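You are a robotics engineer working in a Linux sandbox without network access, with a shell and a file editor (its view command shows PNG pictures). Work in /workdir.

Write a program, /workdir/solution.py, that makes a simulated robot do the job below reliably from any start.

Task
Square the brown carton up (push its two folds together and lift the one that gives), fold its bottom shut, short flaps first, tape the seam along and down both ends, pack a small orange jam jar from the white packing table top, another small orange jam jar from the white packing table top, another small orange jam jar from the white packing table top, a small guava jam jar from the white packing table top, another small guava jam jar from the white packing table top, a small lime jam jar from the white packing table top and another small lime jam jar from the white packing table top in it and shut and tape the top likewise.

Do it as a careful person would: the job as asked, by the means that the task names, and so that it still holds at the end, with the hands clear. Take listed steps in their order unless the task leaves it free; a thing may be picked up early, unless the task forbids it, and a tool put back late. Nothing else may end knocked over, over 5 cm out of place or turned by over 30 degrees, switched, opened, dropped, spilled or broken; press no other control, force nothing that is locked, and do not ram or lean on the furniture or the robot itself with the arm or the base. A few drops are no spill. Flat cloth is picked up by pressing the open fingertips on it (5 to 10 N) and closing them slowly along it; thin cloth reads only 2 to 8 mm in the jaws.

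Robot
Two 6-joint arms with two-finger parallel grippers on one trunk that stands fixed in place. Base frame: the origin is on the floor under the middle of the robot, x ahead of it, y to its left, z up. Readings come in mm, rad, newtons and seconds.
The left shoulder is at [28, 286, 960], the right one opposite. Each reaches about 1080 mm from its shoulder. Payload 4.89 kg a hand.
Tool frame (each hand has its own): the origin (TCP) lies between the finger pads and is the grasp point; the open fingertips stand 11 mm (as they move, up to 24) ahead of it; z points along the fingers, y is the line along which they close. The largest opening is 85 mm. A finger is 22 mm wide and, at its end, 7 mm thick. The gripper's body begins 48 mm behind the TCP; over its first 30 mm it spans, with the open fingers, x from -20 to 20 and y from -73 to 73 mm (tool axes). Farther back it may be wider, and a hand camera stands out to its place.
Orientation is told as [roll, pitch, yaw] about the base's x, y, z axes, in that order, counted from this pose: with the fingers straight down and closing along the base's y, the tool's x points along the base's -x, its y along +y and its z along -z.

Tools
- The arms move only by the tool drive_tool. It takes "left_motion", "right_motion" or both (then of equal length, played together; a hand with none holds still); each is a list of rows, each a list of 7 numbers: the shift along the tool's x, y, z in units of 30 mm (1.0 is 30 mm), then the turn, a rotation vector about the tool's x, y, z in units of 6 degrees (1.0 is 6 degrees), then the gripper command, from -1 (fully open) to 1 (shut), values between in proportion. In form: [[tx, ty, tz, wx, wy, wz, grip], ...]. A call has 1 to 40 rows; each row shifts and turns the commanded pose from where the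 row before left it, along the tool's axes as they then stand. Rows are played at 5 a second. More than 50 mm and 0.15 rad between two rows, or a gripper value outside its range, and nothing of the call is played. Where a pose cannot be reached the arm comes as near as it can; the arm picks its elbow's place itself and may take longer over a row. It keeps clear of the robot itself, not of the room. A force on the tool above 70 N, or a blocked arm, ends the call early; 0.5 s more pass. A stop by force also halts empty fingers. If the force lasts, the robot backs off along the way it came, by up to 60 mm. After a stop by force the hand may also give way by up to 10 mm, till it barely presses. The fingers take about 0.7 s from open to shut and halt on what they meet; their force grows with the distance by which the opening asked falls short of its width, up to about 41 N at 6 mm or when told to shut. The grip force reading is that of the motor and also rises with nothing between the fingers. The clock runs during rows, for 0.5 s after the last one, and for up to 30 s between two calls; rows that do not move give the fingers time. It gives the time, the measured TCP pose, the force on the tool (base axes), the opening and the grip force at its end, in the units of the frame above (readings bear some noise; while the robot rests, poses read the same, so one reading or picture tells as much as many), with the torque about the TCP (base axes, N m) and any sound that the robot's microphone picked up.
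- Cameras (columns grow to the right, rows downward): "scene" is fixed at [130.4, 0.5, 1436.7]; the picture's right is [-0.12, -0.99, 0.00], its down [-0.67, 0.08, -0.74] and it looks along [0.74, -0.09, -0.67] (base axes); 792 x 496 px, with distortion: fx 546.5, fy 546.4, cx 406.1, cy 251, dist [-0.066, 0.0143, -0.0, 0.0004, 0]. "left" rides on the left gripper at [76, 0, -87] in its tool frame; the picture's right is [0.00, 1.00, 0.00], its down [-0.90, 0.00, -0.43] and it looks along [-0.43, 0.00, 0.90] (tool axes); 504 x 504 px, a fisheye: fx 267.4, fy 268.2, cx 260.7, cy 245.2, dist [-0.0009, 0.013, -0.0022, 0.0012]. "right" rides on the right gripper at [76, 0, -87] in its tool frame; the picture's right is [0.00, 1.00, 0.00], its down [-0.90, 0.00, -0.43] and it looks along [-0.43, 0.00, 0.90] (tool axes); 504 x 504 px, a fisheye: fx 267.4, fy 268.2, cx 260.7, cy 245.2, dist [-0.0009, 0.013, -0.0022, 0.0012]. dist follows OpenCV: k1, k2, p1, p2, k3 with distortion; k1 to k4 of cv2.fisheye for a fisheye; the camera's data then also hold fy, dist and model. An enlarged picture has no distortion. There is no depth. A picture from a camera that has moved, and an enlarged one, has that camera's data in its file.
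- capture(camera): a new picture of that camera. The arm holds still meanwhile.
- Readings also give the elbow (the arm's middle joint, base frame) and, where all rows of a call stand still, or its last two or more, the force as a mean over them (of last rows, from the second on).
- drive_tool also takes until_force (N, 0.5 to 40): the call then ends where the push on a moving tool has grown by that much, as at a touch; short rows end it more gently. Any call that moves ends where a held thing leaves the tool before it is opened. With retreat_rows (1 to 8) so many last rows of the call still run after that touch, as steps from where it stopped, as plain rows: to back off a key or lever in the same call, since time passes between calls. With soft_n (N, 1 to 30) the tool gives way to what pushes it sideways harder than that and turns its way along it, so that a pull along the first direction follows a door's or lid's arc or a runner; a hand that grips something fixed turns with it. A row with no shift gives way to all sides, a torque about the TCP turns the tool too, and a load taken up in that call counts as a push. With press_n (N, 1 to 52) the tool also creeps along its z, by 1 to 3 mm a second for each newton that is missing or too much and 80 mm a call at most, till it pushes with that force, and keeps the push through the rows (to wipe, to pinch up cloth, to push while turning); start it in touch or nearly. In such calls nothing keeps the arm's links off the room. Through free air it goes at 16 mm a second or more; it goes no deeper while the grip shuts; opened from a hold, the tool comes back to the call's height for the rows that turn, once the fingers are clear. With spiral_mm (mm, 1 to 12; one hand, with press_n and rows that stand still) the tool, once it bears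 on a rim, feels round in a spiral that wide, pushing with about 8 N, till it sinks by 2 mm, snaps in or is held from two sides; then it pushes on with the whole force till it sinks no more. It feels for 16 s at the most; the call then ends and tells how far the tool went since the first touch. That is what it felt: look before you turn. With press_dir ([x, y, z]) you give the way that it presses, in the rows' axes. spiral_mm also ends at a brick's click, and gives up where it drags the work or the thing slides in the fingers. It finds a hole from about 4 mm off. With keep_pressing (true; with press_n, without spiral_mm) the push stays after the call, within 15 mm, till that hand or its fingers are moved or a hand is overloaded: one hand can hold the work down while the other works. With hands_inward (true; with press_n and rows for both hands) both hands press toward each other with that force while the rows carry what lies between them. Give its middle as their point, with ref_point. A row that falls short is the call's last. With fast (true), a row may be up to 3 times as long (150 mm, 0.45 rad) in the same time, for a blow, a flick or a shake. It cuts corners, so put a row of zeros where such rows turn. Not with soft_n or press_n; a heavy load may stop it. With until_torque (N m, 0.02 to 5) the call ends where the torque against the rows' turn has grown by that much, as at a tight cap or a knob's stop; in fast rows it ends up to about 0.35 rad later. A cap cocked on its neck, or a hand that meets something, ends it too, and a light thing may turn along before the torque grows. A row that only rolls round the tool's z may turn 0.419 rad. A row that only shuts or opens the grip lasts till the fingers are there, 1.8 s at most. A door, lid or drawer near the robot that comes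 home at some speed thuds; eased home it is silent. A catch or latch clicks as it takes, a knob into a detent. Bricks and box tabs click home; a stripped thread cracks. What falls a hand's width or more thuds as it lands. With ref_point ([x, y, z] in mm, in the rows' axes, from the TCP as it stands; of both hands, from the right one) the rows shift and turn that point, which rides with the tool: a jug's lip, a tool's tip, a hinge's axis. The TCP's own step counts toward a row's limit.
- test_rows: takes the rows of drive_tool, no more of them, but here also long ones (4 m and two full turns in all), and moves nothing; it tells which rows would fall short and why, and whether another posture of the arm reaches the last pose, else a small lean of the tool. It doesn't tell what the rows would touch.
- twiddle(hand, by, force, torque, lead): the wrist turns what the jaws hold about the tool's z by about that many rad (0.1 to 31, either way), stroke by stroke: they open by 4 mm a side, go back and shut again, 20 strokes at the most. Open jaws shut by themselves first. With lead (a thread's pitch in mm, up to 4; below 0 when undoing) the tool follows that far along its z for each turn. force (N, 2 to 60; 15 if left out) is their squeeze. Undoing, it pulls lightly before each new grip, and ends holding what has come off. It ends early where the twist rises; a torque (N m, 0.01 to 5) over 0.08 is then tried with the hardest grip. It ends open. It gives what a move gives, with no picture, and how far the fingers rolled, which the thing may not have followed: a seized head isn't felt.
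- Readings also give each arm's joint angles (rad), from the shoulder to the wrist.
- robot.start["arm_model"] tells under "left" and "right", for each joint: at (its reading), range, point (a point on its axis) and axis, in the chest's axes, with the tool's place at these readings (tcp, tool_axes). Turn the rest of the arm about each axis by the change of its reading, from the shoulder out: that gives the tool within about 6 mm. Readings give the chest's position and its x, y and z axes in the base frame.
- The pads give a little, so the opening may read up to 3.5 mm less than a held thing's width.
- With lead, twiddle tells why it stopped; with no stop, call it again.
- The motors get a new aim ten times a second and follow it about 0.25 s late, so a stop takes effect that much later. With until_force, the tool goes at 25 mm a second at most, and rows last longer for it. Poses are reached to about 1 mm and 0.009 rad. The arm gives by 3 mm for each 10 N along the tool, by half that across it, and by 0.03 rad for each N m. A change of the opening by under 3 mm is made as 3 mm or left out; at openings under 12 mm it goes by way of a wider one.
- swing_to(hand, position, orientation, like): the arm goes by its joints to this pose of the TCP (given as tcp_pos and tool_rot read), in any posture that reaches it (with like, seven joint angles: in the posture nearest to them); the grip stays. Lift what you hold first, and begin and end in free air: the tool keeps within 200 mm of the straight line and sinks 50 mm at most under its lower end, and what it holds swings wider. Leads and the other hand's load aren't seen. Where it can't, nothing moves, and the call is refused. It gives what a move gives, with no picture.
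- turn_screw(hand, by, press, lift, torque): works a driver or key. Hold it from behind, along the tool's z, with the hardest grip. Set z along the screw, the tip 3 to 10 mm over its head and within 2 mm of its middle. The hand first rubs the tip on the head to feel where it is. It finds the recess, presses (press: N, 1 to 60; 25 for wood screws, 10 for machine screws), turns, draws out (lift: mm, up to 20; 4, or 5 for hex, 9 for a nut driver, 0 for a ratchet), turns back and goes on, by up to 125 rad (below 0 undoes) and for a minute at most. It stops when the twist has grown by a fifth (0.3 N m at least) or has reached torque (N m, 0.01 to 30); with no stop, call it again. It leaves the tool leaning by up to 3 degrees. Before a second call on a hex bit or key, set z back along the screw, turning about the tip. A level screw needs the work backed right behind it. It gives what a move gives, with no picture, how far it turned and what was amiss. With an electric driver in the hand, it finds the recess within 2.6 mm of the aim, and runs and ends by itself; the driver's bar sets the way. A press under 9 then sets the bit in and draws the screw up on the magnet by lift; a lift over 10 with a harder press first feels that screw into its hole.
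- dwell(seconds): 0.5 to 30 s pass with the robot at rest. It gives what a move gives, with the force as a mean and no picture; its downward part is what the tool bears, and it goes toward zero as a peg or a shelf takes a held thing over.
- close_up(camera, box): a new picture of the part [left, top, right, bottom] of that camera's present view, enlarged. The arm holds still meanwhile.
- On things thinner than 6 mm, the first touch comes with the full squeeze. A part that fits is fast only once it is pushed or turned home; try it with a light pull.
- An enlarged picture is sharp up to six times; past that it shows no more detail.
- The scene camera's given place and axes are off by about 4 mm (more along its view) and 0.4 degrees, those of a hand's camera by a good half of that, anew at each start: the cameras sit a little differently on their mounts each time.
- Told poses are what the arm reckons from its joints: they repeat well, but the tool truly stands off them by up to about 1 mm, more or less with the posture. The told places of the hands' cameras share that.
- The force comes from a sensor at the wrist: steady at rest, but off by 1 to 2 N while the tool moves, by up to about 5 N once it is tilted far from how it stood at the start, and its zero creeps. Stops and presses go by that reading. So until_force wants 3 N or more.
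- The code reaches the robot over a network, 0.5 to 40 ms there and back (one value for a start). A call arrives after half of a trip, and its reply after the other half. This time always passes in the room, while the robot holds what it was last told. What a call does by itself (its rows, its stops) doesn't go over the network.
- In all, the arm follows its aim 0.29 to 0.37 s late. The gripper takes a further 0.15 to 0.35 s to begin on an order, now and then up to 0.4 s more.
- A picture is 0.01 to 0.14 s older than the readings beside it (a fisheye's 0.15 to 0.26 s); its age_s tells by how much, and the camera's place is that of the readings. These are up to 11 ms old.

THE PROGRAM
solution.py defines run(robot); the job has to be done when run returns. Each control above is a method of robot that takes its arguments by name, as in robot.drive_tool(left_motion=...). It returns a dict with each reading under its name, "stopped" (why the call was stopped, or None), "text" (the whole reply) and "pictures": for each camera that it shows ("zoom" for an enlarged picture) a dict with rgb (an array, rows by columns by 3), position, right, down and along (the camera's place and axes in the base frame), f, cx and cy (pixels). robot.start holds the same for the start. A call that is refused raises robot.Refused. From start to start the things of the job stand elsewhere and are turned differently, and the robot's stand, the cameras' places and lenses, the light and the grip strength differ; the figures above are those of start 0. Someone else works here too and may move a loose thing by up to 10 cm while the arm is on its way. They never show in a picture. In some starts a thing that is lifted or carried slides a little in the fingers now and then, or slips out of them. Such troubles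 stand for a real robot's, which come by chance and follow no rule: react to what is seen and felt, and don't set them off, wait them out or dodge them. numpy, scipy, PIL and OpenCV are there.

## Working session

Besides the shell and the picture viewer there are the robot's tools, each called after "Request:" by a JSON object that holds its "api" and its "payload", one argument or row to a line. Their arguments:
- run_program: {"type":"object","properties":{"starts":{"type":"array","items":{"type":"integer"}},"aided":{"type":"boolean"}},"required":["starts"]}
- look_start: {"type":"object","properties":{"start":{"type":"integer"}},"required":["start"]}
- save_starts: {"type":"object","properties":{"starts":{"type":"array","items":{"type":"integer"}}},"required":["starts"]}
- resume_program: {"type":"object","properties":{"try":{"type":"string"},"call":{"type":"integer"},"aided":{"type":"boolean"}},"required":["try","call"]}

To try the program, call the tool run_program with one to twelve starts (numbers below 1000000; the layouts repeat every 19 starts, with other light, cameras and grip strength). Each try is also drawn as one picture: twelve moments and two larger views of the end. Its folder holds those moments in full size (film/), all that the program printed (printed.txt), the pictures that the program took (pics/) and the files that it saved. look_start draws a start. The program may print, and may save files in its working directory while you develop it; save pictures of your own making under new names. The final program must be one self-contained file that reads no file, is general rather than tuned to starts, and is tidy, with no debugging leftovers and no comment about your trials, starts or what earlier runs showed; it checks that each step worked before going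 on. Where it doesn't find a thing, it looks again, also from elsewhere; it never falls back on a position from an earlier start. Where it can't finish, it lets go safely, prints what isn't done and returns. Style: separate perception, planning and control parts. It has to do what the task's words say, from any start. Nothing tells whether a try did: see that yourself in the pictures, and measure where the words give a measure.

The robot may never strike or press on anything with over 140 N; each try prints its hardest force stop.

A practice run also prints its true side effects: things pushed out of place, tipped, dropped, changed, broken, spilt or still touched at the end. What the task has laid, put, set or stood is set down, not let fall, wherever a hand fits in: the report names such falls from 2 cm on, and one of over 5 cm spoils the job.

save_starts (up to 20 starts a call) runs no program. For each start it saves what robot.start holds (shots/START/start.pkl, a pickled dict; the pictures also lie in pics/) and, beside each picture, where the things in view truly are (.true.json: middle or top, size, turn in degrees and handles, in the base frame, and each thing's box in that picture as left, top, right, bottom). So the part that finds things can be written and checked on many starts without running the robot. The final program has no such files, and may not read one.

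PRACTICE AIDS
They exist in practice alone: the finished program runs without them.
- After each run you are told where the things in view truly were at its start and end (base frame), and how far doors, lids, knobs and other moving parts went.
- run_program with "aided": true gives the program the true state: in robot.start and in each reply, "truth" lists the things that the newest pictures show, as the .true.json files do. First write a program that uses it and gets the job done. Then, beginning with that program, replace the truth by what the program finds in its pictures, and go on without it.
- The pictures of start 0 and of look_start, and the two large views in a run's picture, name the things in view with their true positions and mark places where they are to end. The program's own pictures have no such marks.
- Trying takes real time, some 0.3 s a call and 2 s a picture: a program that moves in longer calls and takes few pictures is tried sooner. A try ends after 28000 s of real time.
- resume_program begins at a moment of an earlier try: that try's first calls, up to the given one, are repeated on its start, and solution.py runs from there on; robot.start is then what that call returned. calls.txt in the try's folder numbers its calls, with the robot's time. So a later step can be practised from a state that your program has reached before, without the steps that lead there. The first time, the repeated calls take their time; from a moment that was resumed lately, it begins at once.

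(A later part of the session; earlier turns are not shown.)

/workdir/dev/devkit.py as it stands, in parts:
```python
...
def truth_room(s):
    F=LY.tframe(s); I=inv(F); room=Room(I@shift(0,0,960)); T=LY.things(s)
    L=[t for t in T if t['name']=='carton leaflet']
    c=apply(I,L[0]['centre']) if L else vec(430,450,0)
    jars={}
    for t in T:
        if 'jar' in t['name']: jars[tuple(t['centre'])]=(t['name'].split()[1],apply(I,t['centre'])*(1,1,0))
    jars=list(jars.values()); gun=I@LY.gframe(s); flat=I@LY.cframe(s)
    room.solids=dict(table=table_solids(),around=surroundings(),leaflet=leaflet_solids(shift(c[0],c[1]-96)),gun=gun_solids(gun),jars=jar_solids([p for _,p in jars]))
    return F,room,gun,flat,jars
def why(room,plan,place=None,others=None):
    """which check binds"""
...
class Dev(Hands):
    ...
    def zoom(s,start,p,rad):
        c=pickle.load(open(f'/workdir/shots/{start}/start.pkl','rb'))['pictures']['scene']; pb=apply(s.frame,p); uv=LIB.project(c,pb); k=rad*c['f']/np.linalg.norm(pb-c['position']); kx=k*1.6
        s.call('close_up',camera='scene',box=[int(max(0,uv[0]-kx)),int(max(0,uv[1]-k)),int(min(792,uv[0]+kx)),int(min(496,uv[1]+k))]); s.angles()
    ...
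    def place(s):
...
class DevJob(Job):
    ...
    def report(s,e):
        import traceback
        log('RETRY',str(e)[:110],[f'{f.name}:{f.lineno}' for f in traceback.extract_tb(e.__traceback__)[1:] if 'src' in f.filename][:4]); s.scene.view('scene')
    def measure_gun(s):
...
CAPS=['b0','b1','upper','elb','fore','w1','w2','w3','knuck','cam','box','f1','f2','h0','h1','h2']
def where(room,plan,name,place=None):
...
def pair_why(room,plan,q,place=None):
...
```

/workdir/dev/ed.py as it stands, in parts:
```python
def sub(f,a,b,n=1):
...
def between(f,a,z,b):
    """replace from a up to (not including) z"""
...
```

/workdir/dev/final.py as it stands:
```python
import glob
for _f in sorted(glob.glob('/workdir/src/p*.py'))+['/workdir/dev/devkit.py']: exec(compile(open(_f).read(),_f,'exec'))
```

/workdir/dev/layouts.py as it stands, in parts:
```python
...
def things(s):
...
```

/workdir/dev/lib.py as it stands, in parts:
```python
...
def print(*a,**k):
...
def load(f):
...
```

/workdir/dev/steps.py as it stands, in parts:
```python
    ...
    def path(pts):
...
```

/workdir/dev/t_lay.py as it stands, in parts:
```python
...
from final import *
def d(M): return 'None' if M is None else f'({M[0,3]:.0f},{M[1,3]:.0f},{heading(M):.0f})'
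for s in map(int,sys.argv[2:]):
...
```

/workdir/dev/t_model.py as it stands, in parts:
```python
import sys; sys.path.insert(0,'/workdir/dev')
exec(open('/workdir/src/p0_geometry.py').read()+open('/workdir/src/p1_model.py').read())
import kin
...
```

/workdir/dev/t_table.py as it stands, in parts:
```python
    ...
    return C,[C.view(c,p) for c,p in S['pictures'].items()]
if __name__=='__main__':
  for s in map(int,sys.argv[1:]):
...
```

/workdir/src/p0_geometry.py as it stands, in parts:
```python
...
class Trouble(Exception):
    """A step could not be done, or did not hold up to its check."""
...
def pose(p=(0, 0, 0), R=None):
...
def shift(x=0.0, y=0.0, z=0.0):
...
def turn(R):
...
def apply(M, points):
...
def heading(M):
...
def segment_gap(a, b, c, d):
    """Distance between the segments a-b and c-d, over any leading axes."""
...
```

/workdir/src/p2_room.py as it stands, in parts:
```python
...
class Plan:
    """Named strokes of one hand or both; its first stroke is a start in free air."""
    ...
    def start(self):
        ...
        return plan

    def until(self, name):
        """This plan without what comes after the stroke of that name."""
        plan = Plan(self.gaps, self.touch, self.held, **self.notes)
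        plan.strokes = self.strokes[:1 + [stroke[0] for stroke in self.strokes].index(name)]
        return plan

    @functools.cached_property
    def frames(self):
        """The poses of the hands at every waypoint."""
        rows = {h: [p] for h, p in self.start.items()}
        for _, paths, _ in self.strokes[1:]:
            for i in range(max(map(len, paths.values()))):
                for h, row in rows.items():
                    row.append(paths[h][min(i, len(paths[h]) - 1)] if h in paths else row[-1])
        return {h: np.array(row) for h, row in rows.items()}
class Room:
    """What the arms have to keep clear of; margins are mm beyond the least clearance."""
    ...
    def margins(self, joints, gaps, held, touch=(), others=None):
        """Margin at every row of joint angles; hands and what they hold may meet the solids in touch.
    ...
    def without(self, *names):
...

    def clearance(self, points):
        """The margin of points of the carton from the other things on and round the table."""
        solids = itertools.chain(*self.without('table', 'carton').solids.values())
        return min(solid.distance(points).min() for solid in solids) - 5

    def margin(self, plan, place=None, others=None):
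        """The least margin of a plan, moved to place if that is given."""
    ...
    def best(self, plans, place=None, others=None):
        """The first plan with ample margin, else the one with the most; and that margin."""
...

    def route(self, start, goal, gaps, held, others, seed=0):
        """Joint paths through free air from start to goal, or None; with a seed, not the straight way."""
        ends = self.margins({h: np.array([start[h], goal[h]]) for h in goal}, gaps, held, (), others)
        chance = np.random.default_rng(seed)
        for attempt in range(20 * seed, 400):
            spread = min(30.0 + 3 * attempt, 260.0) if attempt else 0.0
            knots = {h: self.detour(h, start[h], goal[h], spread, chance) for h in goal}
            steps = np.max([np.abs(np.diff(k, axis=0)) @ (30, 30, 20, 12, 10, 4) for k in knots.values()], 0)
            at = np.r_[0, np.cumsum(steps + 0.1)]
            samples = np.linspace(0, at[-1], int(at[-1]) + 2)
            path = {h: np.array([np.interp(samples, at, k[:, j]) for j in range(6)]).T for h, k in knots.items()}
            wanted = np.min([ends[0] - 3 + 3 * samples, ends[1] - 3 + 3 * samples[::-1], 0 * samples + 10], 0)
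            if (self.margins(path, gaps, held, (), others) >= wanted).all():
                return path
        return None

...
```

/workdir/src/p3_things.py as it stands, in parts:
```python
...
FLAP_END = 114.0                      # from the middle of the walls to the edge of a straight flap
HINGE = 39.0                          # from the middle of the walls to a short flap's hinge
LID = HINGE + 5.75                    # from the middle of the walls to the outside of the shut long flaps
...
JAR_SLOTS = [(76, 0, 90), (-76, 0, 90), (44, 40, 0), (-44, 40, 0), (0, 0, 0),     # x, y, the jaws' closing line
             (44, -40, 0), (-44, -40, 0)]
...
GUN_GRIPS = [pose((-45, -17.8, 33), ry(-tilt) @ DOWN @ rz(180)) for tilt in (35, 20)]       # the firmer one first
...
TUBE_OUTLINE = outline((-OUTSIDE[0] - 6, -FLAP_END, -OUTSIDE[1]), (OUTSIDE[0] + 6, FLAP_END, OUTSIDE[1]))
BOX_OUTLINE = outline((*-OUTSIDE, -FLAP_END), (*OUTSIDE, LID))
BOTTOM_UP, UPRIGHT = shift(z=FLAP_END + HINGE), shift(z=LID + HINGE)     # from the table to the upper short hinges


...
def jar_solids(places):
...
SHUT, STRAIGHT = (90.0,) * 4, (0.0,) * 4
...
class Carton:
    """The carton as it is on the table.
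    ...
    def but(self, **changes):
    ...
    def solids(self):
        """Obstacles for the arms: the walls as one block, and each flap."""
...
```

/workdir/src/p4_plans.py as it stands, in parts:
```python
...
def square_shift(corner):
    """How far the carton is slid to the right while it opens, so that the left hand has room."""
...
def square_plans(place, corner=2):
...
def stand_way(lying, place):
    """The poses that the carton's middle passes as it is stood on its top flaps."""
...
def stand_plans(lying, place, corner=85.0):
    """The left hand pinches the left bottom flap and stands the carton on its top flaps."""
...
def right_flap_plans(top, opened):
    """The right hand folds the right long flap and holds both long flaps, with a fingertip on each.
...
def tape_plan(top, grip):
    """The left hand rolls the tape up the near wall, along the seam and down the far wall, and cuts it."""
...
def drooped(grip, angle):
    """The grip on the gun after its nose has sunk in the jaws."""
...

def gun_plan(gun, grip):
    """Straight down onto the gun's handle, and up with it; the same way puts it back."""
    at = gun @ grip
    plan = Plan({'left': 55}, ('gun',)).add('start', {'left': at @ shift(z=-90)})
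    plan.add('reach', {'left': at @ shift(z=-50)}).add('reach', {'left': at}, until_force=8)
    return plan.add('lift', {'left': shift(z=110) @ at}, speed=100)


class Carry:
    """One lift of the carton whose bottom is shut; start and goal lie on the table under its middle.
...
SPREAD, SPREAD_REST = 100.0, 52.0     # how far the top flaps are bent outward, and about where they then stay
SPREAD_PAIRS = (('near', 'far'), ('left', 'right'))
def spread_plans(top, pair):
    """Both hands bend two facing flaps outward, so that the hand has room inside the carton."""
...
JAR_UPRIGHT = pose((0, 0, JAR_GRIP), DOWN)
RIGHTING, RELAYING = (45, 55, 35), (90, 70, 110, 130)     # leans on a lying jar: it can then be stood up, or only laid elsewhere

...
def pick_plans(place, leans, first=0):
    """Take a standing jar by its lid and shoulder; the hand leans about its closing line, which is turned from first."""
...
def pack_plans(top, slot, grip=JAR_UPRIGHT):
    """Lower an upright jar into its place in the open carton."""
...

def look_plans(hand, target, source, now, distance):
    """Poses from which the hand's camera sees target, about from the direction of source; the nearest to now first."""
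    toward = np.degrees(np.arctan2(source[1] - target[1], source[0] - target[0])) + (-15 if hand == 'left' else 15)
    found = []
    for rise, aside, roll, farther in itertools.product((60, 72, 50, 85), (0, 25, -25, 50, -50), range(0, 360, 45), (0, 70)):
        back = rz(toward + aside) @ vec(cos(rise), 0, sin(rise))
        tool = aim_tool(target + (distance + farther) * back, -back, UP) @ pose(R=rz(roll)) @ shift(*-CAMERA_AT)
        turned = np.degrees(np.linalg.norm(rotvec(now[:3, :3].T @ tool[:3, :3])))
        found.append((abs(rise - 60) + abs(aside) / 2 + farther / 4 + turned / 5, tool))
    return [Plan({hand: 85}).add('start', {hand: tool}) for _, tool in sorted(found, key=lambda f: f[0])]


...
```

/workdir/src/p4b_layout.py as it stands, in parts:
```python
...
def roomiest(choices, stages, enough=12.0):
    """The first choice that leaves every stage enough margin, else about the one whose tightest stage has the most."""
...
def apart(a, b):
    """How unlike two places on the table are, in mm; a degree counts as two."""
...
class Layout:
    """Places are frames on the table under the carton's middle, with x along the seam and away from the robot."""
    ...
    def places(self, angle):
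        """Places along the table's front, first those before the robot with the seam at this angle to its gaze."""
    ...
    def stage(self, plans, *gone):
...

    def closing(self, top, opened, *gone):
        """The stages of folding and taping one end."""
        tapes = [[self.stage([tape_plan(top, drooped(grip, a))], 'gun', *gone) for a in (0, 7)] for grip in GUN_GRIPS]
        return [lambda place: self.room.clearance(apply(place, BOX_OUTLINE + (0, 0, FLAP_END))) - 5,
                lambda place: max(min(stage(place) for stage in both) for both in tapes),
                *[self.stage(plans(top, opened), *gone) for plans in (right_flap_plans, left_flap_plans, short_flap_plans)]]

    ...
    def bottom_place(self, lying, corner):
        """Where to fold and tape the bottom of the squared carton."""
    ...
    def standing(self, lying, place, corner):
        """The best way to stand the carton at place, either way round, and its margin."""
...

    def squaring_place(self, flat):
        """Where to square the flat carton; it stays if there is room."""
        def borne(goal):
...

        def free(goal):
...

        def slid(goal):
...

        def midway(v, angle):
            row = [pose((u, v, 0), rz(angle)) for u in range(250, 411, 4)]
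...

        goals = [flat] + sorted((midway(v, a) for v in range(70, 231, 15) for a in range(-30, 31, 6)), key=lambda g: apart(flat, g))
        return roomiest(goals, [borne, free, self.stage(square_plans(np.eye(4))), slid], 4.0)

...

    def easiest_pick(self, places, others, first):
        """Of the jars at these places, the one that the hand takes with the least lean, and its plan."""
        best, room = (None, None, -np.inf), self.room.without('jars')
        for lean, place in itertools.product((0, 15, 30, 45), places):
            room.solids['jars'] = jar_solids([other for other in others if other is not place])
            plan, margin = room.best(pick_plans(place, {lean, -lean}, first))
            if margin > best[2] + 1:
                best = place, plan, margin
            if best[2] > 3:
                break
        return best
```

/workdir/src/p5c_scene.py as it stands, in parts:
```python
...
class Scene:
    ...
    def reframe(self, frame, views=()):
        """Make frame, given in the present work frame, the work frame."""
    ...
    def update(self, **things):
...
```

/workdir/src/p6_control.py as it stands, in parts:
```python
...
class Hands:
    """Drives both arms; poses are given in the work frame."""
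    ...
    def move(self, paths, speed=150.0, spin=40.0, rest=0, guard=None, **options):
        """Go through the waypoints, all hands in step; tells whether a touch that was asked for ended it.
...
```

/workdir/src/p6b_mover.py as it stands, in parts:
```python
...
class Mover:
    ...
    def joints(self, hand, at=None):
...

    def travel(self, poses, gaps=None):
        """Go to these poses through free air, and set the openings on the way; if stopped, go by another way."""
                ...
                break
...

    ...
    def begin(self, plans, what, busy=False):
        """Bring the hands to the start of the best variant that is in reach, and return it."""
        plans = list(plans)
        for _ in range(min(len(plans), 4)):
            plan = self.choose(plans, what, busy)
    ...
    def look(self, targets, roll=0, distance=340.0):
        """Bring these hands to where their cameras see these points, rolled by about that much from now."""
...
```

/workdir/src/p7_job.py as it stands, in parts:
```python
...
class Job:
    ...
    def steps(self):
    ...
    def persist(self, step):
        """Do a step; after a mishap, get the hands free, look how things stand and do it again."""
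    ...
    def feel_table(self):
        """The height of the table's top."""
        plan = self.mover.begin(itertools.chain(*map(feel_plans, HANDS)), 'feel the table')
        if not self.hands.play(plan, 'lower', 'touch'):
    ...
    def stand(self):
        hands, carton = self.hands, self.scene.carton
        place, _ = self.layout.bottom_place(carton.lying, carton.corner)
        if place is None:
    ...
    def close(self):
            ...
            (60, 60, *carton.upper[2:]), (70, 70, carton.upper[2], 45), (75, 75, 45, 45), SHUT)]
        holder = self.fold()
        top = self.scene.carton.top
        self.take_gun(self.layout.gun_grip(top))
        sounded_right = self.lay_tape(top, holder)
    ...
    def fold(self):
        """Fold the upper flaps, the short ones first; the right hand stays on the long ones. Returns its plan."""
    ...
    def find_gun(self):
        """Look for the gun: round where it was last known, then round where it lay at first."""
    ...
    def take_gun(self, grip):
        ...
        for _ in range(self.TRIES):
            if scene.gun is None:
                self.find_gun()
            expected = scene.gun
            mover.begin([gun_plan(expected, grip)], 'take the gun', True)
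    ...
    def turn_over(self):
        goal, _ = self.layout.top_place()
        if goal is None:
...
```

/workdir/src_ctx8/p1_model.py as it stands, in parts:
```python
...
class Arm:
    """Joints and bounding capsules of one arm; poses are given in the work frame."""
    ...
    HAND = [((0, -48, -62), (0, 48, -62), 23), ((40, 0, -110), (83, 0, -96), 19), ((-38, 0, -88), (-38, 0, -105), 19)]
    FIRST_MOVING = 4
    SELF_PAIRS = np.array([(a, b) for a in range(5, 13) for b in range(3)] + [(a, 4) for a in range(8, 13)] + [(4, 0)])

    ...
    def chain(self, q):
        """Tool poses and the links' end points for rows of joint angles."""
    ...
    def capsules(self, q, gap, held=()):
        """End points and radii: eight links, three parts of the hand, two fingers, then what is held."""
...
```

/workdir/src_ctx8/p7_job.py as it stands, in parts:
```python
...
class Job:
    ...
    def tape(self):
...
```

```bash
cd /workdir && cat > dev/dry.py <<'E'
"""kinematic dry run of the job with perfect perception: dry.py [-v] [-nSEED] starts.."""
import sys,time,traceback; sys.path.insert(0,'/workdir/dev')
import final
from final import *
P=builtins.print
class FakeRobot:
    class Refused(Exception): pass
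    def __init__(s,start): s.start=pickle.load(open(f'/workdir/shots/{start}/start.pkl','rb'))
class DryHands(Hands):
    def __init__(s,robot):
        s.command=None; Hands.__init__(s,robot); s.gaps=dict.fromkeys(HANDS,85.0); s.t=0; s.worst={}; s.label=''; s.width={'left':4,'right':40}
    def measured(s,h): return s.command[h] if s.command else Hands.measured(s,h)
    def gap(s,h): return s.width[h] if h in s.held else s.opening[h]
    def force(s,h): return np.zeros(3)
    def grip(s,gaps,rows=1): s.opening.update(gaps); s.t+=1.5
    def take(s,h,widths,parts=()): s.opening[h]=0; s.width[h]=np.mean(widths); s.held[h]=parts; s.t+=1.5; return True
    def reaches(s,plan): return True
    def drive(s,poses,**o):
        R=s.room; J={h:R.arms[h].joints(np.array(p))[0] for h,p in poses.items()}
        others={h:(R.arms[h].joints([s.aim(h)])[0][0],s.gap(h)) for h in HANDS}
        m=R.without(*R.solids).margins(J,{h:s.gap(h) for h in HANDS},s.held,('hand',),others).min()
        s.worst[s.label]=min(m,s.worst.get(s.label,99))
        for h,p in poses.items(): s.command[h]=s.frame@p[-1]
        s.t+=len(p)/5+.6; s.heard+=' rip rip snap'
        return False
    def play(s,plan,*names):
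        Hands.play(s,plan,*names); return 'touch' in names
class DryScene(Scene):
    def view(s,*a): return None
    def see_carton(s,views,guesses,loose):
        g=guesses[0]
        if s.noise is not None and apart(g.place,s.last)>1: g=g.but(place=g.place@pose((*s.noise.normal(size=2)*2.5,0),rz(s.noise.normal()*1.2)))
        s.last=g.place; s.update(carton=g); return True
    def carton_stayed(s,v): return True
    def see_gun(s,v,guess,*a): s.update(gun=guess); return True
    def see_jars(s,v): return list(s.jars)
class DryJob(Job):
    def __init__(s,start,seed=None,verbose=False):
        Job.__init__(s,DryHands(FakeRobot(start))); s.scene.__class__=DryScene; s.number=start; s.hands.room=s.room; s.verbose=verbose; s.tight=[]
        s.scene.noise=None if seed is None else np.random.default_rng(seed+start); s.scene.last=np.eye(4); s.retries=[]
        choose=s.mover.choose
        def logged(plans,what,*a,**k):
            p=choose(plans,what,*a,**k); s.hands.label=what; m=s.room.margin(p,others=s.mover.others()); w=why(s.room,p)
            if float(w.split()[-1])>m+1.5: (h,)=p.gaps; w='other '+pair_why(s.room,p,s.mover.joints(OTHER[h]))
            if verbose: P('   ',what,f'{m:.0f}',w,flush=True)
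            if m<3: s.tight.append(f'{what}: {m:.0f} {w}')
            return p
        s.mover.choose=logged
    def survey(s):
        F,room,gun,flat,jars=truth_room(s.number); s.scene.reframe(F); c=[t for t in LY.things(s.number) if t['name']=='carton leaflet']; c=apply(inv(F),c[0]['centre']) if c else vec(430,450,0)
        s.hands.move({h: shift(z=max(350 - s.hands.aim(h)[2, 3], 0)) @ s.hands.aim(h) for h in HANDS})
        s.scene.update(leaflet=shift(c[0],c[1]-96),gun=gun,carton=Carton(flat,None,2),jars=jars)
        for left, right, roll in (((260, 180), (620, 190), 120), ((150, 200), (500, 200), -240)): s.mover.look({'left': vec(*left, 0), 'right': vec(*right, 30)}, roll)
        s.hands.play(s.mover.begin(itertools.chain(*map(feel_plans, HANDS)), 'feel the table'))
    def report(s,e): s.retries.append(str(e)); s.verbose and P('RETRY',e,[f'{f.name}:{f.lineno}' for f in traceback.extract_tb(e.__traceback__)[1:] if 'src' in f.filename])
    def press_roller(s,top,stroke,free): s.hands.play(tape_plan(top,s.grip),stroke); return np.eye(4)
    def measure_gun(s): return True
    def measure_jar(s): pass
final.shows_tape=lambda *a:True
final.fit_lid=lambda v,p:(p,1)
def d(M): return f'({M[0,3]:.0f},{M[1,3]:.0f},{heading(M):.0f})'
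def dry(start,seed=None,verbose=False,until=99):
    J=DryJob(start,seed,verbose); o=f'{start}:'; t=time.process_time(); slow=[]
    try:
        for i,(name,step) in enumerate(J.steps()[:until]):
            if verbose: P('==',i,name)
            t1=time.process_time(); J.persist(step)
            if time.process_time()-t1>12: slow.append(f'{i}:{time.process_time()-t1:.0f}s')
            if i in (2,4): o+=' '+d(J.scene.carton.place)
        o+=' DONE'
    except Trouble as e: o+=f' FAIL step {i} {e}'
    P(o,f'robot {J.hands.t:.0f}s cpu {time.process_time()-t:.0f}s',*slow,'| retries',sorted(set(J.retries)),'| tight',sorted(set(J.tight)),'| moves',{k:round(v) for k,v in J.hands.worst.items() if v<-3},flush=True)
    return J
if __name__=='__main__':
    A=sys.argv[1:]; opt=lambda k,d=None:([int(a[2:]) for a in A if a[:2]==k] or [d])[0]
    for s in [int(a) for a in A if a[0]!='-']: dry(s,opt('-n'),'-v' in A,opt('-u',99))
E
export OMP_NUM_THREADS=1 OPENBLAS_NUM_THREADS=1
(timeout 550 python dev/dry.py 0 1 2 3 4 5 6 7 > /tmp/d1.txt 2>&1 &) ; timeout 550 python dev/dry.py 9 10 11 12 14 15 17 > /tmp/d2.txt 2>&1; sleep 20; cat /tmp/d1.txt /tmp/d2.txt
```

```text
0: (310,128,85) (310,108,95) DONE robot 667s cpu 14s | retries [] | tight ['take a jar: -3 r jars -3', 'take a jar: -4 r jars -4'] | moves {}
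1: FAIL step 2 the arms do not reach to stand the carton robot 79s cpu 49s | retries ['the arms do not reach to stand the carton'] | tight [] | moves {}
2: (430,128,95) (430,118,105) FAIL step 10 there is no room to take a jar robot 451s cpu 15s | retries ['there is no room to take a jar'] | tight ['take a jar: -3 r jars -2', 'take a jar: -4 r jars -4', 'take a jar: -5 r jars -5'] | moves {}
3: (430,108,85) (370,108,95) DONE robot 675s cpu 20s | retries [] | tight ['take a jar: -3 r jars -3', 'take a jar: -4 r jars -4', 'take a jar: -5 r jars -5'] | moves {}
4: (430,108,95) (370,118,105) FAIL step 12 there is no room to take a jar robot 471s cpu 15s | retries ['there is no room to take a jar'] | tight ['square the carton: 0 l gun 0', 'take a jar: -3 r jars -2', 'take a jar: -4 r jars -4', 'take a jar: -5 r jars -5'] | moves {}
9: (430,138,105) (430,138,105) DONE robot 660s cpu 14s | retries [] | tight ['take a jar: -3 r jars -2', 'take a jar: -4 r jars -4', 'take a jar: -5 r jars -5'] | moves {'tape': -4}
10: (460,128,95) (430,118,105) DONE robot 734s cpu 26s | retries [] | tight ['take a jar: -3 r jars -2', 'take a jar: -4 r jars -4'] | moves {}
11: (430,138,105) (400,118,105) DONE robot 612s cpu 13s | retries [] | tight ['take a jar: -3 r jars -2', 'take a jar: -3 r jars -3', 'take a jar: -4 r jars -4'] | moves {'tape': -4}
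12: (340,138,105) (340,118,105) DONE robot 639s cpu 11s | retries [] | tight ['take a jar: -2 r jars -2', 'take a jar: -4 r jars -4', 'take a jar: -5 r jars -5'] | moves {'tape': -4}
14: (370,138,105) (370,118,105) DONE robot 627s cpu 13s | retries [] | tight ['square the carton: -1 l gun -1', 'take a jar: -3 r jars -2', 'take a jar: -3 r jars -3', 'take a jar: -4 r jars -4'] | moves {'tape': -5}
15: (430,138,105) (430,118,105) DONE robot 665s cpu 22s | retries [] | tight ['take a jar: -2 r jars -2', 'take a jar: -3 r jars -2', 'take a jar: -4 r jars -4'] | moves {}
17: (400,108,85) (370,108,95) DONE robot 663s cpu 14s | retries [] | tight ['take a jar: -3 r jars -3', 'take a jar: -4 r jars -4'] | moves {}
```

```bash
cd /workdir && export OMP_NUM_THREADS=1 OPENBLAS_NUM_THREADS=1; sleep 30; cat /tmp/d1.txt | tail -3; timeout 300 python dev/dry.py -v -u3 1 2>&1 | head -20; cat > /tmp/a.py <<'E'
import sys; sys.path.insert(0,'/workdir/dev')
from final import *
for s in range(19):
    F,room,gun,flat,jars=truth_room(s)
    builtins.print(s,'head',round(heading(room.chest)),'L',room.arms['left'].place[:2].round(),'R',room.arms['right'].place[:2].round(),len(jars),' '.join(f'{k[0]}{p[0]:.0f},{p[1]:.0f}' for k,p in jars))
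E
python /tmp/a.py
```

```text
5: (400,128,95) (400,118,105) DONE robot 643s cpu 21s | retries [] | tight ['take a jar: -2 r jars -2', 'take a jar: -3 r jars -2', 'take a jar: -4 r jars -4', 'take a jar: -5 r jars -5'] | moves {}
6: (370,108,95) (400,108,95) DONE robot 701s cpu 16s | retries [] | tight ['take a jar: -3 r jars -3', 'take a jar: -5 r jars -5'] | moves {}
7: (250,108,95) FAIL step 3 there is no room to take the gun robot 269s cpu 7s | retries ['there is no room to take the gun'] | tight ['square the carton: -0 l gun -0'] | moves {}
== 0 find the things
    feel the table 13 r gun 13
== 1 square the carton up
    slide the carton 45 l gun 45
    square the carton 5 r jars 5
== 2 stand the carton bottom up
    stand the carton 17 other 17@0:w3/w2
RETRY the arms do not reach to stand the carton ['stand:171', 'approach:122', 'begin:82']
    stand the carton 17 other 17@0:w3/w2
RETRY the arms do not reach to stand the carton ['stand:171', 'approach:122', 'begin:82']
    stand the carton 17 other 17@0:w3/w2
RETRY the arms do not reach to stand the carton ['stand:171', 'approach:122', 'begin:82']
    stand the carton 17 other 17@0:w3/w2
RETRY the arms do not reach to stand the carton ['stand:171', 'approach:122', 'begin:82']
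    stand the carton 17 other 17@0:w3/w2
1: FAIL step 2 the arms do not reach to stand the carton robot 79s cpu 51s | retries ['the arms do not reach to stand the carton'] | tight [] | moves {}
0 head 45 L [-340.  -64.] R [ 254. -658.] 7 o713,111 o604,84 o598,170 g704,190 g594,232 l691,283 l616,314
1 head 45 L [-399.  129.] R [ 195. -465.] 7 o681,92 o576,71 o605,142 g600,235 g678,194 l581,308 l675,295
2 head 45 L [-237.  -17.] R [ 357. -611.] 7 o597,74 o720,89 o614,157 g530,286 g704,196 l621,265 l707,271
3 head 45 L [-249.  -72.] R [ 345. -666.] 7 o601,151 o588,63 o693,115 g680,186 g609,228 l667,312 l586,322
4 head 45 L [-293.  -22.] R [ 301. -616.] 7 o676,89 o580,67 o593,156 g695,180 g567,225 l485,304 l702,296
5 head 45 L [-247.  -23.] R [ 347. -617.] 7 o675,112 o541,56 o606,136 g607,218 g675,183 l693,315 l600,287
6 head 45 L [-335.  -32.] R [ 259. -626.] 7 o585,48 o613,135 o693,95 g684,179 g616,212 l705,253 l622,311
7 head 45 L [-190.  -75.] R [ 404. -669.] 7 o580,50 o676,69 o565,144 g695,170 g598,220 l610,320 l696,245
8 head 90 L [-350. -147.] R [ 490. -147.] 7 o613,71 o688,110 o613,149 g613,227 g688,188 l613,305 l688,266
9 head 45 L [-226.   84.] R [ 368. -510.] 7 o629,122 o695,95 o613,59 g628,236 g701,195 l718,280 l602,306
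10 head 45 L [-178.  -25.] R [ 416. -619.] 7 o585,48 o616,135 o698,76 g689,144 g603,216 l693,256 l613,285
11 head 45 L [-221.   85.] R [ 373. -509.] 7 o616,153 o626,64 o696,100 g709,187 g624,239 l702,305 l627,307
12 head 45 L [-341.   24.] R [ 253. -570.] 7 o699,75 o589,156 o610,73 g699,176 g576,221 l579,291 l689,288
13 head 90 L [-403. -144.] R [ 437. -144.] 7 o610,74 o685,113 o610,152 g685,191 g610,230 l610,308 l685,269
14 head 45 L [-309.   38.] R [ 285. -556.] 7 o573,50 o625,126 o643,53 g655,188 g587,191 l600,287 l677,321
15 head 45 L [-181.   27.] R [ 413. -567.] 7 o715,88 o622,51 o606,150 g717,187 g603,219 l697,266 l617,300
16 head 90 L [-340. -205.] R [ 500. -205.] 7 o600,141 o585,57 o699,59 g601,226 g707,143 l694,256 l622,292
17 head 45 L [-280.  -68.] R [ 314. -662.] 7 o599,138 o712,101 o618,65 g721,200 g601,205 l615,310 l693,324
18 head 90 L [-356. -151.] R [ 484. -151.] 7 o596,65 o597,135 o683,73 g676,179 g604,227 l690,299 l518,283
```

```bash
cd /workdir && export OMP_NUM_THREADS=1 OPENBLAS_NUM_THREADS=1; cat > /tmp/a.py <<'E'
import sys; sys.path.insert(0,'/workdir/dev')
from final import *
P=builtins.print
def d(M): return 'None' if M is None else f'({M[0,3]:.0f},{M[1,3]:.0f},{heading(M):.0f})'
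for s in (8,13,16,18):
    F,room,gun,flat,jars=truth_room(s); L=Layout(room); q,m=L.squaring_place(flat); lying=Carton(q@shift(115),None,85).lying
    b,mb=L.bottom_place(lying,85); plan,ms=L.standing(lying,b,85)
    P(s,'flat',d(flat),'sq',d(q),round(m),'bottom',d(b),round(mb),round(ms))
    for q2 in (0,-.3,-.6):
        row=[]
        for q1 in (-1.3,-1,-.7,-.4,-.1,.2,.5,.8,1.1):
            j=np.array([q1,q2,1.7,1.7+q2,1.57,0]); own=room.margins({'right':j[None]},{'right':85},{})[0]
            row.append(f"{pair_why(room,plan,j)}"+('' if own>10 else f'[{own:.0f}]'))
        P('  ',q2,*row)
E
python /tmp/a.py
```

```text
8 flat (305,183,0) sq (302,175,6) 6 bottom (310,132,150) 13 13
   0 -75@11:knuck/b1 -103@9:knuck/b1 -97@0:w2/upper -94@0:w3/upper -58@0:w2/upper -23@14:w2/upper 4@14:w2/upper -23@0:fore/cam -100@7:fore/w3
   -0.3 -76@9:box/upper -103@9:knuck/b1 -99@0:w2/upper -64@0:w2/upper -34@14:cam/b1 -7@13:w2/b1 26@0:fore/f1 -52@0:fore/f1 -15@0:fore/f2
   -0.6 -91@1:w2/upper -114@0:w2/upper -78@11:w2/upper -55@14:cam/b1 -34@14:cam/b1 -7@13:w2/b1 31@9:knuck/b0 31@9:knuck/b0 31@9:knuck/b0
13 flat (302,186,0) sq (298,190,6) 5 bottom (310,144,130) 14 14
   0 -87@10:f2/b1 -105@1:w2/upper -111@0:w2/upper -96@0:w2/upper -61@0:w2/upper -21@0:w2/upper 20@0:w2/upper -40@6:fore/cam -101@1:fore/w3
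   -0.3 -96@1:w2/upper -116@1:w2/upper -102@0:w2/upper -67@0:w2/upper -27@0:w2/upper 13@0:w2/upper 11@6:fore/f1 -58@0:fore/f1 -19@0:fore/f2
   -0.6 -110@1:w3/upper -116@0:w2/upper -78@0:w2/upper -54@2:w2/b1 -25@2:w2/b1 15@2:w2/b1 31@9:knuck/b0 31@9:knuck/b0 31@9:knuck/b0
16 flat (324,198,-9) sq (302,130,24) 5 bottom (310,132,150) 15 15
   0 -90@0:w2/upper -114@0:w2/upper -98@0:w2/upper -72@0:w2/upper -37@0:w2/upper 3@0:w2/upper 33@6:fore/cam -50@6:fore/cam -95@0:fore/w3
   -0.3 -114@0:w2/upper -104@0:w2/upper -76@0:w2/upper -40@0:w2/upper -0@0:w2/upper 36@13:w2/b1 -2@6:fore/f1 -46@0:fore/f1 -20@2:elb/knuck
   -0.6 -111@0:w2/upper -90@0:w2/upper -51@2:w2/b1 -30@2:w2/b1 2@2:w2/b1 36@13:w2/b1 40@8:w3/f2 54@9:w3/f2 58@1:w2/b0
18 flat (313,177,-26) sq (286,85,18) 4 bottom (280,132,150) 3 3
   0 -62@10:f2/b1 -88@10:knuck/upper -107@5:w3/b1 -113@5:w2/upper -116@1:w2/upper -88@0:w2/upper -47@0:w2/upper -10@0:w2/upper -96@11:fore/w3
   -0.3 -71@9:box/upper -87@9:knuck/b1 -108@5:w2/upper -112@2:w2/upper -88@0:w2/upper -48@0:w2/upper -18@2:w2/b1 -41@6:fore/f1 -62@0:fore/f2
   -0.6 -86@9:box/upper -113@8:w2/upper -115@4:w2/upper -98@2:w2/upper -71@0:box/b1 -40@0:box/b1 -18@2:w2/b1 -4@2:w2/b1 -0@2:w2/b0
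```

```bash
cd /workdir && export OMP_NUM_THREADS=1 OPENBLAS_NUM_THREADS=1; cat dev/ed.py; cat > /tmp/a.py <<'E'
import sys; sys.path.insert(0,'/workdir/dev')
from dry import *
for s in (2,4):
    J=dry(s); R=J.room; P(J.scene.jars)
    kind={2:'guava',4:'lime'}[s]
    for k,p in J.scene.jars:
        if k!=kind: continue
        room=R.without('jars'); room.solids['jars']=jar_solids([o for _,o in J.scene.jars if o is not p])
        for lean in (0,15,30,45):
            plan,m=room.best(pick_plans(p,{lean,-lean})); w=why(room,plan); P(p,lean,round(m),w,where(room,plan,w.split()[1]) if w.split()[1] in room.solids else '')
E
python /tmp/a.py 2>&1 | cut -c1-250
```

```text
def sub(f,a,b,n=1):
    f='/workdir/'+f; s=open(f).read(); assert s.count(a)>=1,(f,a); open(f,'w').write(s.replace(a,b) if n==0 else s.replace(a,b,n))
def between(f,a,z,b):
    """replace from a up to (not including) z"""
    f='/workdir/'+f; s=open(f).read(); i=s.index(a); j=s.index(z,i+1) if z else len(s); open(f,'w').write(s[:i]+b+s[j:])
2: (430,128,95) (430,118,105) FAIL step 10 there is no room to take a jar robot 451s cpu 16s | retries ['there is no room to take a jar'] | tight ['take a jar: -3 r jars -2', 'take a jar: -4 r jars -4', 'take a jar: -5 r jars -5'] | moves {}
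[('guava', array([530.2, 286.2,   0. ])), ('lime', array([620.7, 265. ,   0. ])), ('lime', array([706.9, 270.6,   0. ]))]
[530.2 286.2   0. ] 0 -19 r lim3 -19 
[530.2 286.2   0. ] 15 -22 r carton -22 r carton5 reach:1 knuck -22
[530.2 286.2   0. ] 30 -17 r carton -17 r carton5 lift:3 f1 -17
[530.2 286.2   0. ] 45 -17 r carton -17 r carton5 lift:3 f1 -17
4: (430,108,95) (370,118,105) FAIL step 12 there is no room to take a jar robot 471s cpu 16s | retries ['there is no room to take a jar'] | tight ['square the carton: 0 l gun 0', 'take a jar: -3 r jars -2', 'take a jar: -4 r jars -4', 'take a jar: -5
[('lime', array([484.9, 304.2,   0. ]))]
[484.9 304.2   0. ] 0 -31 r reach -31 
[484.9 304.2   0. ] 15 -10 r carton -10 r carton5 reach:2 w3 -10
[484.9 304.2   0. ] 30 -8 r carton -8 r carton5 lift:3 f1 -8
[484.9 304.2   0. ] 45 -9 r carton -9 r carton5 lift:3 f1 -9
```

```bash
cd /workdir && export OMP_NUM_THREADS=1 OPENBLAS_NUM_THREADS=1; python - <<'E'
import sys; sys.path.insert(0,'/workdir/dev')
from ed import *
between('src/p2_room.py','    def until(self, name):','    @functools','''    def until(self, name):
        """This plan without what comes after the strokes of that name."""
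        plan = Plan(self.gaps, self.touch, self.held, **self.notes)
        plan.strokes = self.strokes[:1 + max(i for i, stroke in enumerate(self.strokes) if stroke[0] == name)]
        return plan

''')
sub('src/p2_room.py','''    def route(self,''','''    def resting(self, plan, place=np.eye(4)):
        """The joint angles and openings with which a plan leaves its hands."""
        return {h: (self.arms[h].joints(place @ poses[-1:])[0][0], plan.gaps[h]) for h, poses in plan.frames.items()}

    def parking(self, plan, place=None):
        """Where the hand that has no part in this plan is well out of its way: joint angles, and the margin between the arms."""
        idle, bare, choice, most = OTHER[next(iter(plan.gaps))], self.without(*self.solids), None, -np.inf
        enough = min(bare.margin(plan, place), 40) - 1
        for q in Arm.PARKINGS:
            margin = bare.margin(plan, place, {idle: (q, 85)})
            if margin > most + 1:
                choice, most = q, margin
            if most >= enough:
                break
        return choice, most

    def route(self,''')
sub('src/p1_model.py','''    FIRST_MOVING = 4
''','''    PARKINGS = [vec(swing, back, 1.7, 1.7 + back, 1.57, 0) for swing, back in (
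        (0.2, 0), (-0.1, 0), (-0.4, 0), (-0.7, 0), (0.2, -0.3), (0.5, -0.3), (0.5, -0.6), (0.8, -0.6))]
    FIRST_MOVING = 4
''')
E
cat > /tmp/a.py <<'E'
import sys; sys.path.insert(0,'/workdir/dev')
from final import *
P=builtins.print
F,room,gun,flat,jars=truth_room(11); place=pose((430,138,0),rz(105))
for grip in GUN_GRIPS:
  for h in right_flap_plans(place@BOTTOM_UP,0):
    o=[]
    for a in (0,7):
        t=tape_plan(place@BOTTOM_UP,drooped(grip,a))
        for name,tt in (('hold',t.until('join')),('aside',t)):
            q,g=room.resting(h.until(name))['right']; A=room.arms
            e,ra=A['left'].capsules(A['left'].joints(tt.frames['left'])[0],22,tt.held['left']); b,rb=A['right'].capsules(q[None],g)
            d=segment_gap(e[:,:,None,0],e[:,:,None,1],b[:,None,:,0],b[:,None,:,1])-ra[:,None]-rb; k=np.unravel_index(d.argmin(),d.shape)
            o.append(f'{name} {d.min():.1f}@{k[0]}:{CAPS[k[1]]}/{CAPS[k[2]]}')
    P(*o)
E
python /tmp/a.py
```

```text
hold 16.4@5:h0/w2 aside 21.5@27:h2/f2 hold 16.4@5:h0/w2 aside 20.9@0:w3/elb
hold 16.4@5:h0/w2 aside 17.1@25:h1/box hold 16.4@5:h0/w2 aside 17.1@25:h1/box
hold 16.4@5:h0/w2 aside 2.5@25:h1/box hold 16.4@5:h0/w2 aside 2.5@25:h1/box
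hold 16.4@5:h0/w2 aside 21.5@27:h2/f2 hold 16.4@5:h0/w2 aside 21.5@27:h2/f2
hold 16.4@5:h0/w2 aside 17.1@25:h1/box hold 16.4@5:h0/w2 aside 17.1@25:h1/box
hold 16.4@5:h0/w2 aside 2.5@25:h1/box hold 16.4@5:h0/w2 aside 2.5@25:h1/box
```

```bash
cd /workdir && export OMP_NUM_THREADS=1 OPENBLAS_NUM_THREADS=1; python - <<'E'
import sys; sys.path.insert(0,'/workdir/dev')
from ed import *
between('src/p4b_layout.py','    def closing(self','    def squaring_place','''    def closing(self, carton, opened, gun, *gone):
        """The stages of folding and taping the upper end of this carton, which stands at the origin."""
        room = self.room.without('carton', *gone)
        short, left, right = (list(plans(carton.top, opened)) for plans in (short_flap_plans, left_flap_plans, right_flap_plans))
        tapings = [(gun_plan(gun, grip), tape_plans(carton.top, grip)) for grip in GUN_GRIPS]

        def alone(place):
            return max(min(room.without('gun').margin(tape, place) for tape in tapes) for _, tapes in tapings)

        def in_turns(place):
            press, first = room.best(left, place, room.resting(room.best(short, place)[0].until('bridge'), place))
            holder, second = room.best(right, place, room.resting(press.until('press'), place))
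            beside = room.including(carton=carton.but(place=place, upper=SHUT).solids())
            return min(first, second, max(self.taping(beside, holder, *taping, place) for taping in tapings))

        return [lambda place: self.room.clearance(apply(place, BOX_OUTLINE + (0, 0, FLAP_END))) - 5, alone,
                *[self.stage(plans, *gone) for plans in (right, left, short)], in_turns]

    @staticmethod
    def taping(room, holder, pick, tapes, place=np.eye(4)):
        """The margin of the left hand, from taking the gun to the cut, while the right one holds the flaps."""
        on, aside = (room.resting(holder.until(name), place) for name in ('hold', 'aside'))
        bare = room.without(*room.solids)
        between = [bare.margin(part, place, resting) for tape in tapes for part, resting in ((tape.until('join'), on), (tape, aside))]
        return min(min(between) + Room.LINK_PAD, room.margin(pick, others=on) + Room.HAND_PAD,
                   *[room.without('gun').margin(tape, place) for tape in tapes])

    def gun_grip(self, top, gun, holder):
        """The firmest grip on the gun that leaves room to tape."""
        return max(GUN_GRIPS, key=lambda grip: min(6, self.taping(self.room, holder, gun_plan(gun, grip), tape_plans(top, grip))))

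    def holding(self, pitch):
        return [self.stage(Carry(np.eye(4), np.eye(4), (pitch, pitch)).plans(h)) for h in HANDS]

    def picking(self, carton, jar):
        """The stage of taking the jar at this place while the open carton stands near."""
        room = self.room.without('carton', 'jars')
        plans = [plan for plan in pick_plans(jar, JAR_LEANS) if room.margin(plan) > 7]
        bare = room.without(*room.solids)
        return lambda place: bare.including(carton=carton.but(place=place).solids()).best(plans)[1] if plans else Room.AMPLE

    def bottom_place(self, lying, corner, gun):
        """Where to fold and tape the bottom of the squared carton."""
        stages = [*self.closing(Carton(np.eye(4)), 0, gun), *self.holding(0), lambda place: self.standing(lying, place, corner)[1]]
        return roomiest(self.places(60), stages, 10.0)

    def top_place(self, gun, jars):
        """Where to pack the carton and to fold and tape its top."""
        carton = Carton(np.eye(4), upper=(-SPREAD_REST,) * 4, lower=SHUT)
        spreads = [self.stage(spread_plans(carton.top, pair)) for pair in SPREAD_PAIRS]
        packs = [self.stage(pack_plans(carton.top, slot), 'jars') for slot in JAR_SLOTS]
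        picks = [self.picking(carton, jar) for jar in jars]
        return roomiest(self.places(60), [*self.closing(carton, SPREAD_REST, gun, 'jars'), *spreads, *self.holding(180), *packs, *picks], 7.0)

    def standing(self, lying, place, corner):
        """The best way to stand the carton at place, either way round, and its margin."""
        choices = [(plan, goal) for goal in (place, place @ turn(rz(180))) for plan in stand_plans(lying, goal, corner)]

        @functools.cache
        def swept(i):
            return self.room.clearance(np.vstack([apply(M, TUBE_OUTLINE) for M in stand_way(lying, choices[i][1])[1:]]))

        half = len(choices) // 2
        best, margin = roomiest(range(len(choices)), [lambda i: swept(i // half * half), lambda i: self.room.margin(choices[i][0]),
                                                      lambda i: self.room.parking(choices[i][0])[1]], Room.AMPLE)
        return choices[best or 0][0], margin

''')
sub('src/p4b_layout.py','''        def midway(v, angle):''','''        def pinched(goal):
            return max(min(self.room.parking(plan, goal)[1], self.room.without('carton').margin(plan, goal)) for plan in pinches)

        def midway(v, angle):''')
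sub('src/p4b_layout.py','''        goals = [flat] +''','''        squared = Carton(shift(square_shift(90)), None, 85)
        pinches = [plan.until('reach') for plan in stand_plans(squared.lying, np.eye(4))]
        goals = [flat] +''')
sub('src/p4b_layout.py','self.stage(square_plans(np.eye(4))), slid]','self.stage(square_plans(np.eye(4))), slid, pinched]')
sub('src/p2_room.py','''    def clearance(self''','''    def including(self, **solids):
        room = copy.copy(self)
        room.solids = {**self.solids, **solids}
        return room

    def clearance(self''')
sub('src/p4_plans.py','''def gun_plan(''','''def tape_plans(top, grip):
    """The strip as it is laid with this grip, and as it is if the gun sinks in the jaws."""
    return [tape_plan(top, drooped(grip, angle)) for angle in (0, 7)]


def gun_plan(''')
sub('src/p4_plans.py','''RIGHTING, RELAYING''','''JAR_LEANS = (0, 15, -15, 30, -30, 45, -45)
RIGHTING, RELAYING''')
sub('src/p3_things.py','''BOTTOM_UP, UPRIGHT = shift(z=FLAP_END + HINGE), shift(z=LID + HINGE)     # from the table to the upper short hinges
''','')
between('src/p4b_layout.py','    def easiest_pick',None,'''    def easiest_pick(self, places, others, first):
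        """Of the jars at these places, the one that the hand takes with the least lean, and its plan."""
        best = None, None, -np.inf
        for lean, place in itertools.product(JAR_LEANS, places):
            room = self.room.including(jars=jar_solids([other for other in others if other is not place]))
            plan, margin = room.best(pick_plans(place, [lean], first))
            if margin > best[2] + 1:
                best = place, plan, margin
            if best[2] > 3:
                break
        return best
''')
sub('src/p7_job.py','self.layout.bottom_place(carton.lying, carton.corner)','self.layout.bottom_place(carton.lying, carton.corner, self.scene.gun)')
sub('src/p7_job.py','self.layout.top_place()','self.layout.top_place(self.scene.gun, [place for _, place in self.scene.jars])')
sub('src/p7_job.py','''        holder = self.fold()
        top = self.scene.carton.top
        self.take_gun(self.layout.gun_grip(top))''','''        if self.scene.gun is None:
            self.find_gun()
        holder = self.fold()
        top = self.scene.carton.top
        self.take_gun(self.layout.gun_grip(top, self.scene.gun, holder))''')
sub('src/p7_job.py','''            if scene.gun is None:
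                self.find_gun()
            expected''','''            expected''')
between('src/p6b_mover.py','    def parking(self','    def travel','''    def park(self, hand, joints):
        self.travel({hand: self.room.arms[hand].chain(np.r_[joints[:5], self.joints(hand)[5] / 2][None])[0][0]})

    def make_way(self, plan):
        """Park the hand that has no part in this plan clear of it; if the other one bars its way, that goes first."""
        idle = OTHER[next(iter(plan.gaps))]
        parked = self.room.parking(plan)[0] if len(plan.gaps) == 1 else Arm.PARKINGS[1]
        try:
            self.park(idle, parked)
        except Stopped:
            self.park(OTHER[idle], Arm.PARKINGS[2])
            self.park(idle, parked)

''')
between('src/p6b_mover.py','        plans = list(plans)\n        for _ in','    def look','''        plans, cleared = list(plans), busy
        for _ in range(min(len(plans), 4)):
            plan = self.choose(plans, what, busy)
            gaps = {h: gap for h, gap in plan.gaps.items() if h not in self.hands.held}
            with contextlib.suppress(Stopped):
                try:
                    self.travel(plan.start, gaps)
                except Stopped:
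                    if cleared:
                        raise
                    cleared = True
                    self.make_way(plan)
                    self.travel(plan.start, gaps)
                if self.hands.reaches(plan):
                    return plan
            plans.remove(plan)
        raise Trouble(f'the arms do not reach to {what}')

''')
E
grep -n "BOTTOM_UP\|[^_]UPRIGHT" src/*.py
(timeout 570 python dev/dry.py 1 2 4 7 8 > /tmp/d1.txt 2>&1 &) ; timeout 570 python dev/dry.py 16 18 13 > /tmp/d2.txt 2>&1; sleep 5; cat /tmp/d1.txt /tmp/d2.txt | sed "s/'take a jar: -[0-9] r jars -[0-9]',\? \?//g"
```

```text
1: (310,128,95) (280,128,95) DONE robot 600s cpu 29s 2:12s | retries [] | tight [] | moves {}
2: (400,128,95) (370,118,105) DONE robot 656s cpu 22s | retries [] | tight [] | moves {}
4: (370,128,95) (340,118,105) DONE robot 638s cpu 21s | retries [] | tight ['square the carton: 0 l gun 0', ] | moves {}
7: (280,108,95) FAIL step 3 there is no free way for the arms robot 607s cpu 296s 2:14s | retries ['there is no free way for the arms'] | tight ['square the carton: -0 l gun -0', 'take the gun: 0 l carton 0'] | moves {}
16: FAIL step 2 the arms do not reach to stand the carton robot 126s cpu 221s | retries ['the arms do not reach to stand the carton'] | tight [] | moves {'square the carton': -187, 'stand the carton': -188}
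18: FAIL step 2 the arms do not reach to stand the carton robot 123s cpu 222s | retries ['the arms do not reach to stand the carton'] | tight [] | moves {}
13: FAIL step 2 there is no room to fold the bottom robot 83s cpu 120s | retries ['there is no room to fold the bottom'] | tight [] | moves {}
```

```bash
cd /workdir && export OMP_NUM_THREADS=1 OPENBLAS_NUM_THREADS=1; pkill -f dry.py; cat /tmp/d1.txt | tail -1; python - <<'E'
import sys; sys.path.insert(0,'/workdir/dev')
from ed import *
sub('dev/dry.py','''        s.mover.choose=logged
''','''        s.mover.choose=logged
        route=s.room.route
        def routed(start,goal,gaps,held,others,seed=0):
            t=time.process_time(); r=route(start,goal,gaps,held,others,seed); t=time.process_time()-t
            e=s.room.margins({h:np.array([start[h],goal[h]]) for h in goal},gaps,held,(),others)
            if verbose and (r is None or t>1 or e.min()<-25): P('      route',r is not None,f'{t:.1f}s ends',e,*[f'{h} {start[h]}->{goal[h]}' for h in goal],*[f'{h} {q[0]}' for h,q in others.items() if h not in goal],flush=True)
            return r
        s.room.route=routed
        if verbose: s.TRIES_=1
''')
sub('dev/dry.py',"s.verbose and P('RETRY',e,[f'{f.name}:{f.lineno}' for f in traceback.extract_tb(e.__traceback__)[1:] if 'src' in f.filename])","P('RETRY',e,[f'{f.name}:{f.lineno}' for f in traceback.extract_tb(e.__traceback__)[1:] if 'src' in f.filename]); raise e")
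E
(timeout 570 python dev/dry.py -v -u4 7 16 > /tmp/d1.txt 2>&1 &) ; timeout 570 python dev/dry.py -v -u4 18 8 > /tmp/d2.txt 2>&1; sleep 5; cat /tmp/d1.txt /tmp/d2.txt | cut -c1-220
```

```text
7: (280,108,95) FAIL step 3 there is no free way for the arms robot 607s cpu 296s 2:14s | retries ['there is no free way for the arms'] | tight ['square the carton: -0 l gun -0', 'take the gun: 0 l carton 0'] | moves {}
== 0 find the things
    feel the table 20 l gun 20
== 1 square the carton up
    slide the carton 31 r reach 31
    square the carton -0 l gun -0
== 2 stand the carton bottom up
    stand the carton 31 l table 31
== 3 fold the bottom shut and tape it
    fold the short flaps 18 pair -13
    fold the left flap 28 other -6@7:f2/box
    fold the right flap 15 r reach 15
    take the gun 0 l carton 0
    tape 45 other 45@1:h0/w2
      route False 13.5s ends [12.7  1. ] left [-0.6  0.1  1.8  1.8  0.5 -1. ]->[ 0.1  0.3  2.6  3.2  2.1 -2.3] right [ 0.5  0.8  0.8  1.4  1.  -2. ]
RETRY there is no free way for the arms ['close:200', 'return_gun:265', 'travel:59']
7: (280,108,95) FAIL step 3 there is no free way for the arms robot 202s cpu 31s 2:14s | retries ['there is no free way for the arms'] | tight ['square the carton: -0 l gun -0', 'take the gun: 0 l carton 0'] | moves {}
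== 0 find the things
    feel the table 25 l gun 25
== 1 square the carton up
    slide the carton 45 l gun 45
    square the carton 5 l gun 5
== 2 stand the carton bottom up
      route True 0.4s ends [ 27.7 -47.2] right [-1.1 -0.8  2.4  1.6  1.  -0. ]->[ 0.2 -0.3  1.7  1.4  1.6 -0. ] left [ 0.8  0.5  1.4  2.3  1.3 -0.5]
    stand the carton 20 l self 20
      route False 8.2s ends [-47.2  -0.5] left [ 0.8  0.5  1.4  2.3  1.3 -0.5]->[ 1.2  0.8  1.1  1.8  2.  -1.5] right [ 0.2 -0.3  1.7  1.4  1.6 -0. ]
      route True 0.0s ends [-47.2 -47.3] right [ 0.2 -0.3  1.7  1.4  1.6 -0. ]->[ 0.2 -0.3  1.7  1.4  1.6 -0. ] left [ 0.8  0.5  1.4  2.3  1.3 -0.5]
      route False 8.3s ends [-47.3  -0.5] left [ 0.8  0.5  1.4  2.3  1.3 -0.5]->[ 1.2  0.8  1.1  1.8  2.  -1.5] right [ 0.2 -0.3  1.7  1.4  1.6 -0. ]
RETRY the arms do not reach to stand the carton ['stand:171', 'approach:122', 'begin:87']
16: FAIL step 2 the arms do not reach to stand the carton robot 86s cpu 44s | retries ['the arms do not reach to stand the carton'] | tight [] | moves {'square the carton': -187, 'stand the carton': -188}
== 0 find the things
    feel the table 15 l self 15
== 1 square the carton up
    slide the carton 26 r self 26
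    square the carton 5 l gun 5
== 2 stand the carton bottom up
    stand the carton 3 other 3@2:w2/b0
      route False 8.5s ends [91.3 -0.5] left [ 0.9  0.4  1.5  2.3  1.3 -0.5]->[ 1.4  0.8  1.2  1.8  2.  -1.5] right [ 0.8 -0.6  1.7  1.1  1.6 -0.3]
      route False 8.4s ends [97.7 -0.5] left [ 0.9  0.4  1.5  2.3  1.3 -0.5]->[ 1.4  0.8  1.2  1.8  2.  -1.5] right [ 0.8 -0.6  1.7  1.1  1.6 -0.2]
RETRY the arms do not reach to stand the carton ['stand:171', 'approach:122', 'begin:87']
18: FAIL step 2 the arms do not reach to stand the carton robot 84s cpu 47s | retries ['the arms do not reach to stand the carton'] | tight [] | moves {}
== 0 find the things
    feel the table 17 r gun 17
== 1 square the carton up
    slide the carton 40 l gun 40
    square the carton 6 l gun 6
== 2 stand the carton bottom up
    stand the carton 8 l self 8
      route False 8.3s ends [105.3   9.3] left [ 0.9  0.5  1.4  2.3  1.3 -0.5]->[ 1.4  0.7  1.4  2.2  2.3 -1.7] right [ 0.8 -0.6  1.7  1.1  1.6  0. ]
      route False 8.3s ends [105.3   9.3] left [ 0.9  0.5  1.4  2.3  1.3 -0.5]->[ 1.4  0.7  1.4  2.2  2.3 -1.7] right [ 0.8 -0.6  1.7  1.1  1.6  0. ]
RETRY the arms do not reach to stand the carton ['stand:171', 'approach:122', 'begin:87']
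8: FAIL step 2 the arms do not reach to stand the carton robot 86s cpu 47s | retries ['the arms do not reach to stand the carton'] | tight [] | moves {}
```

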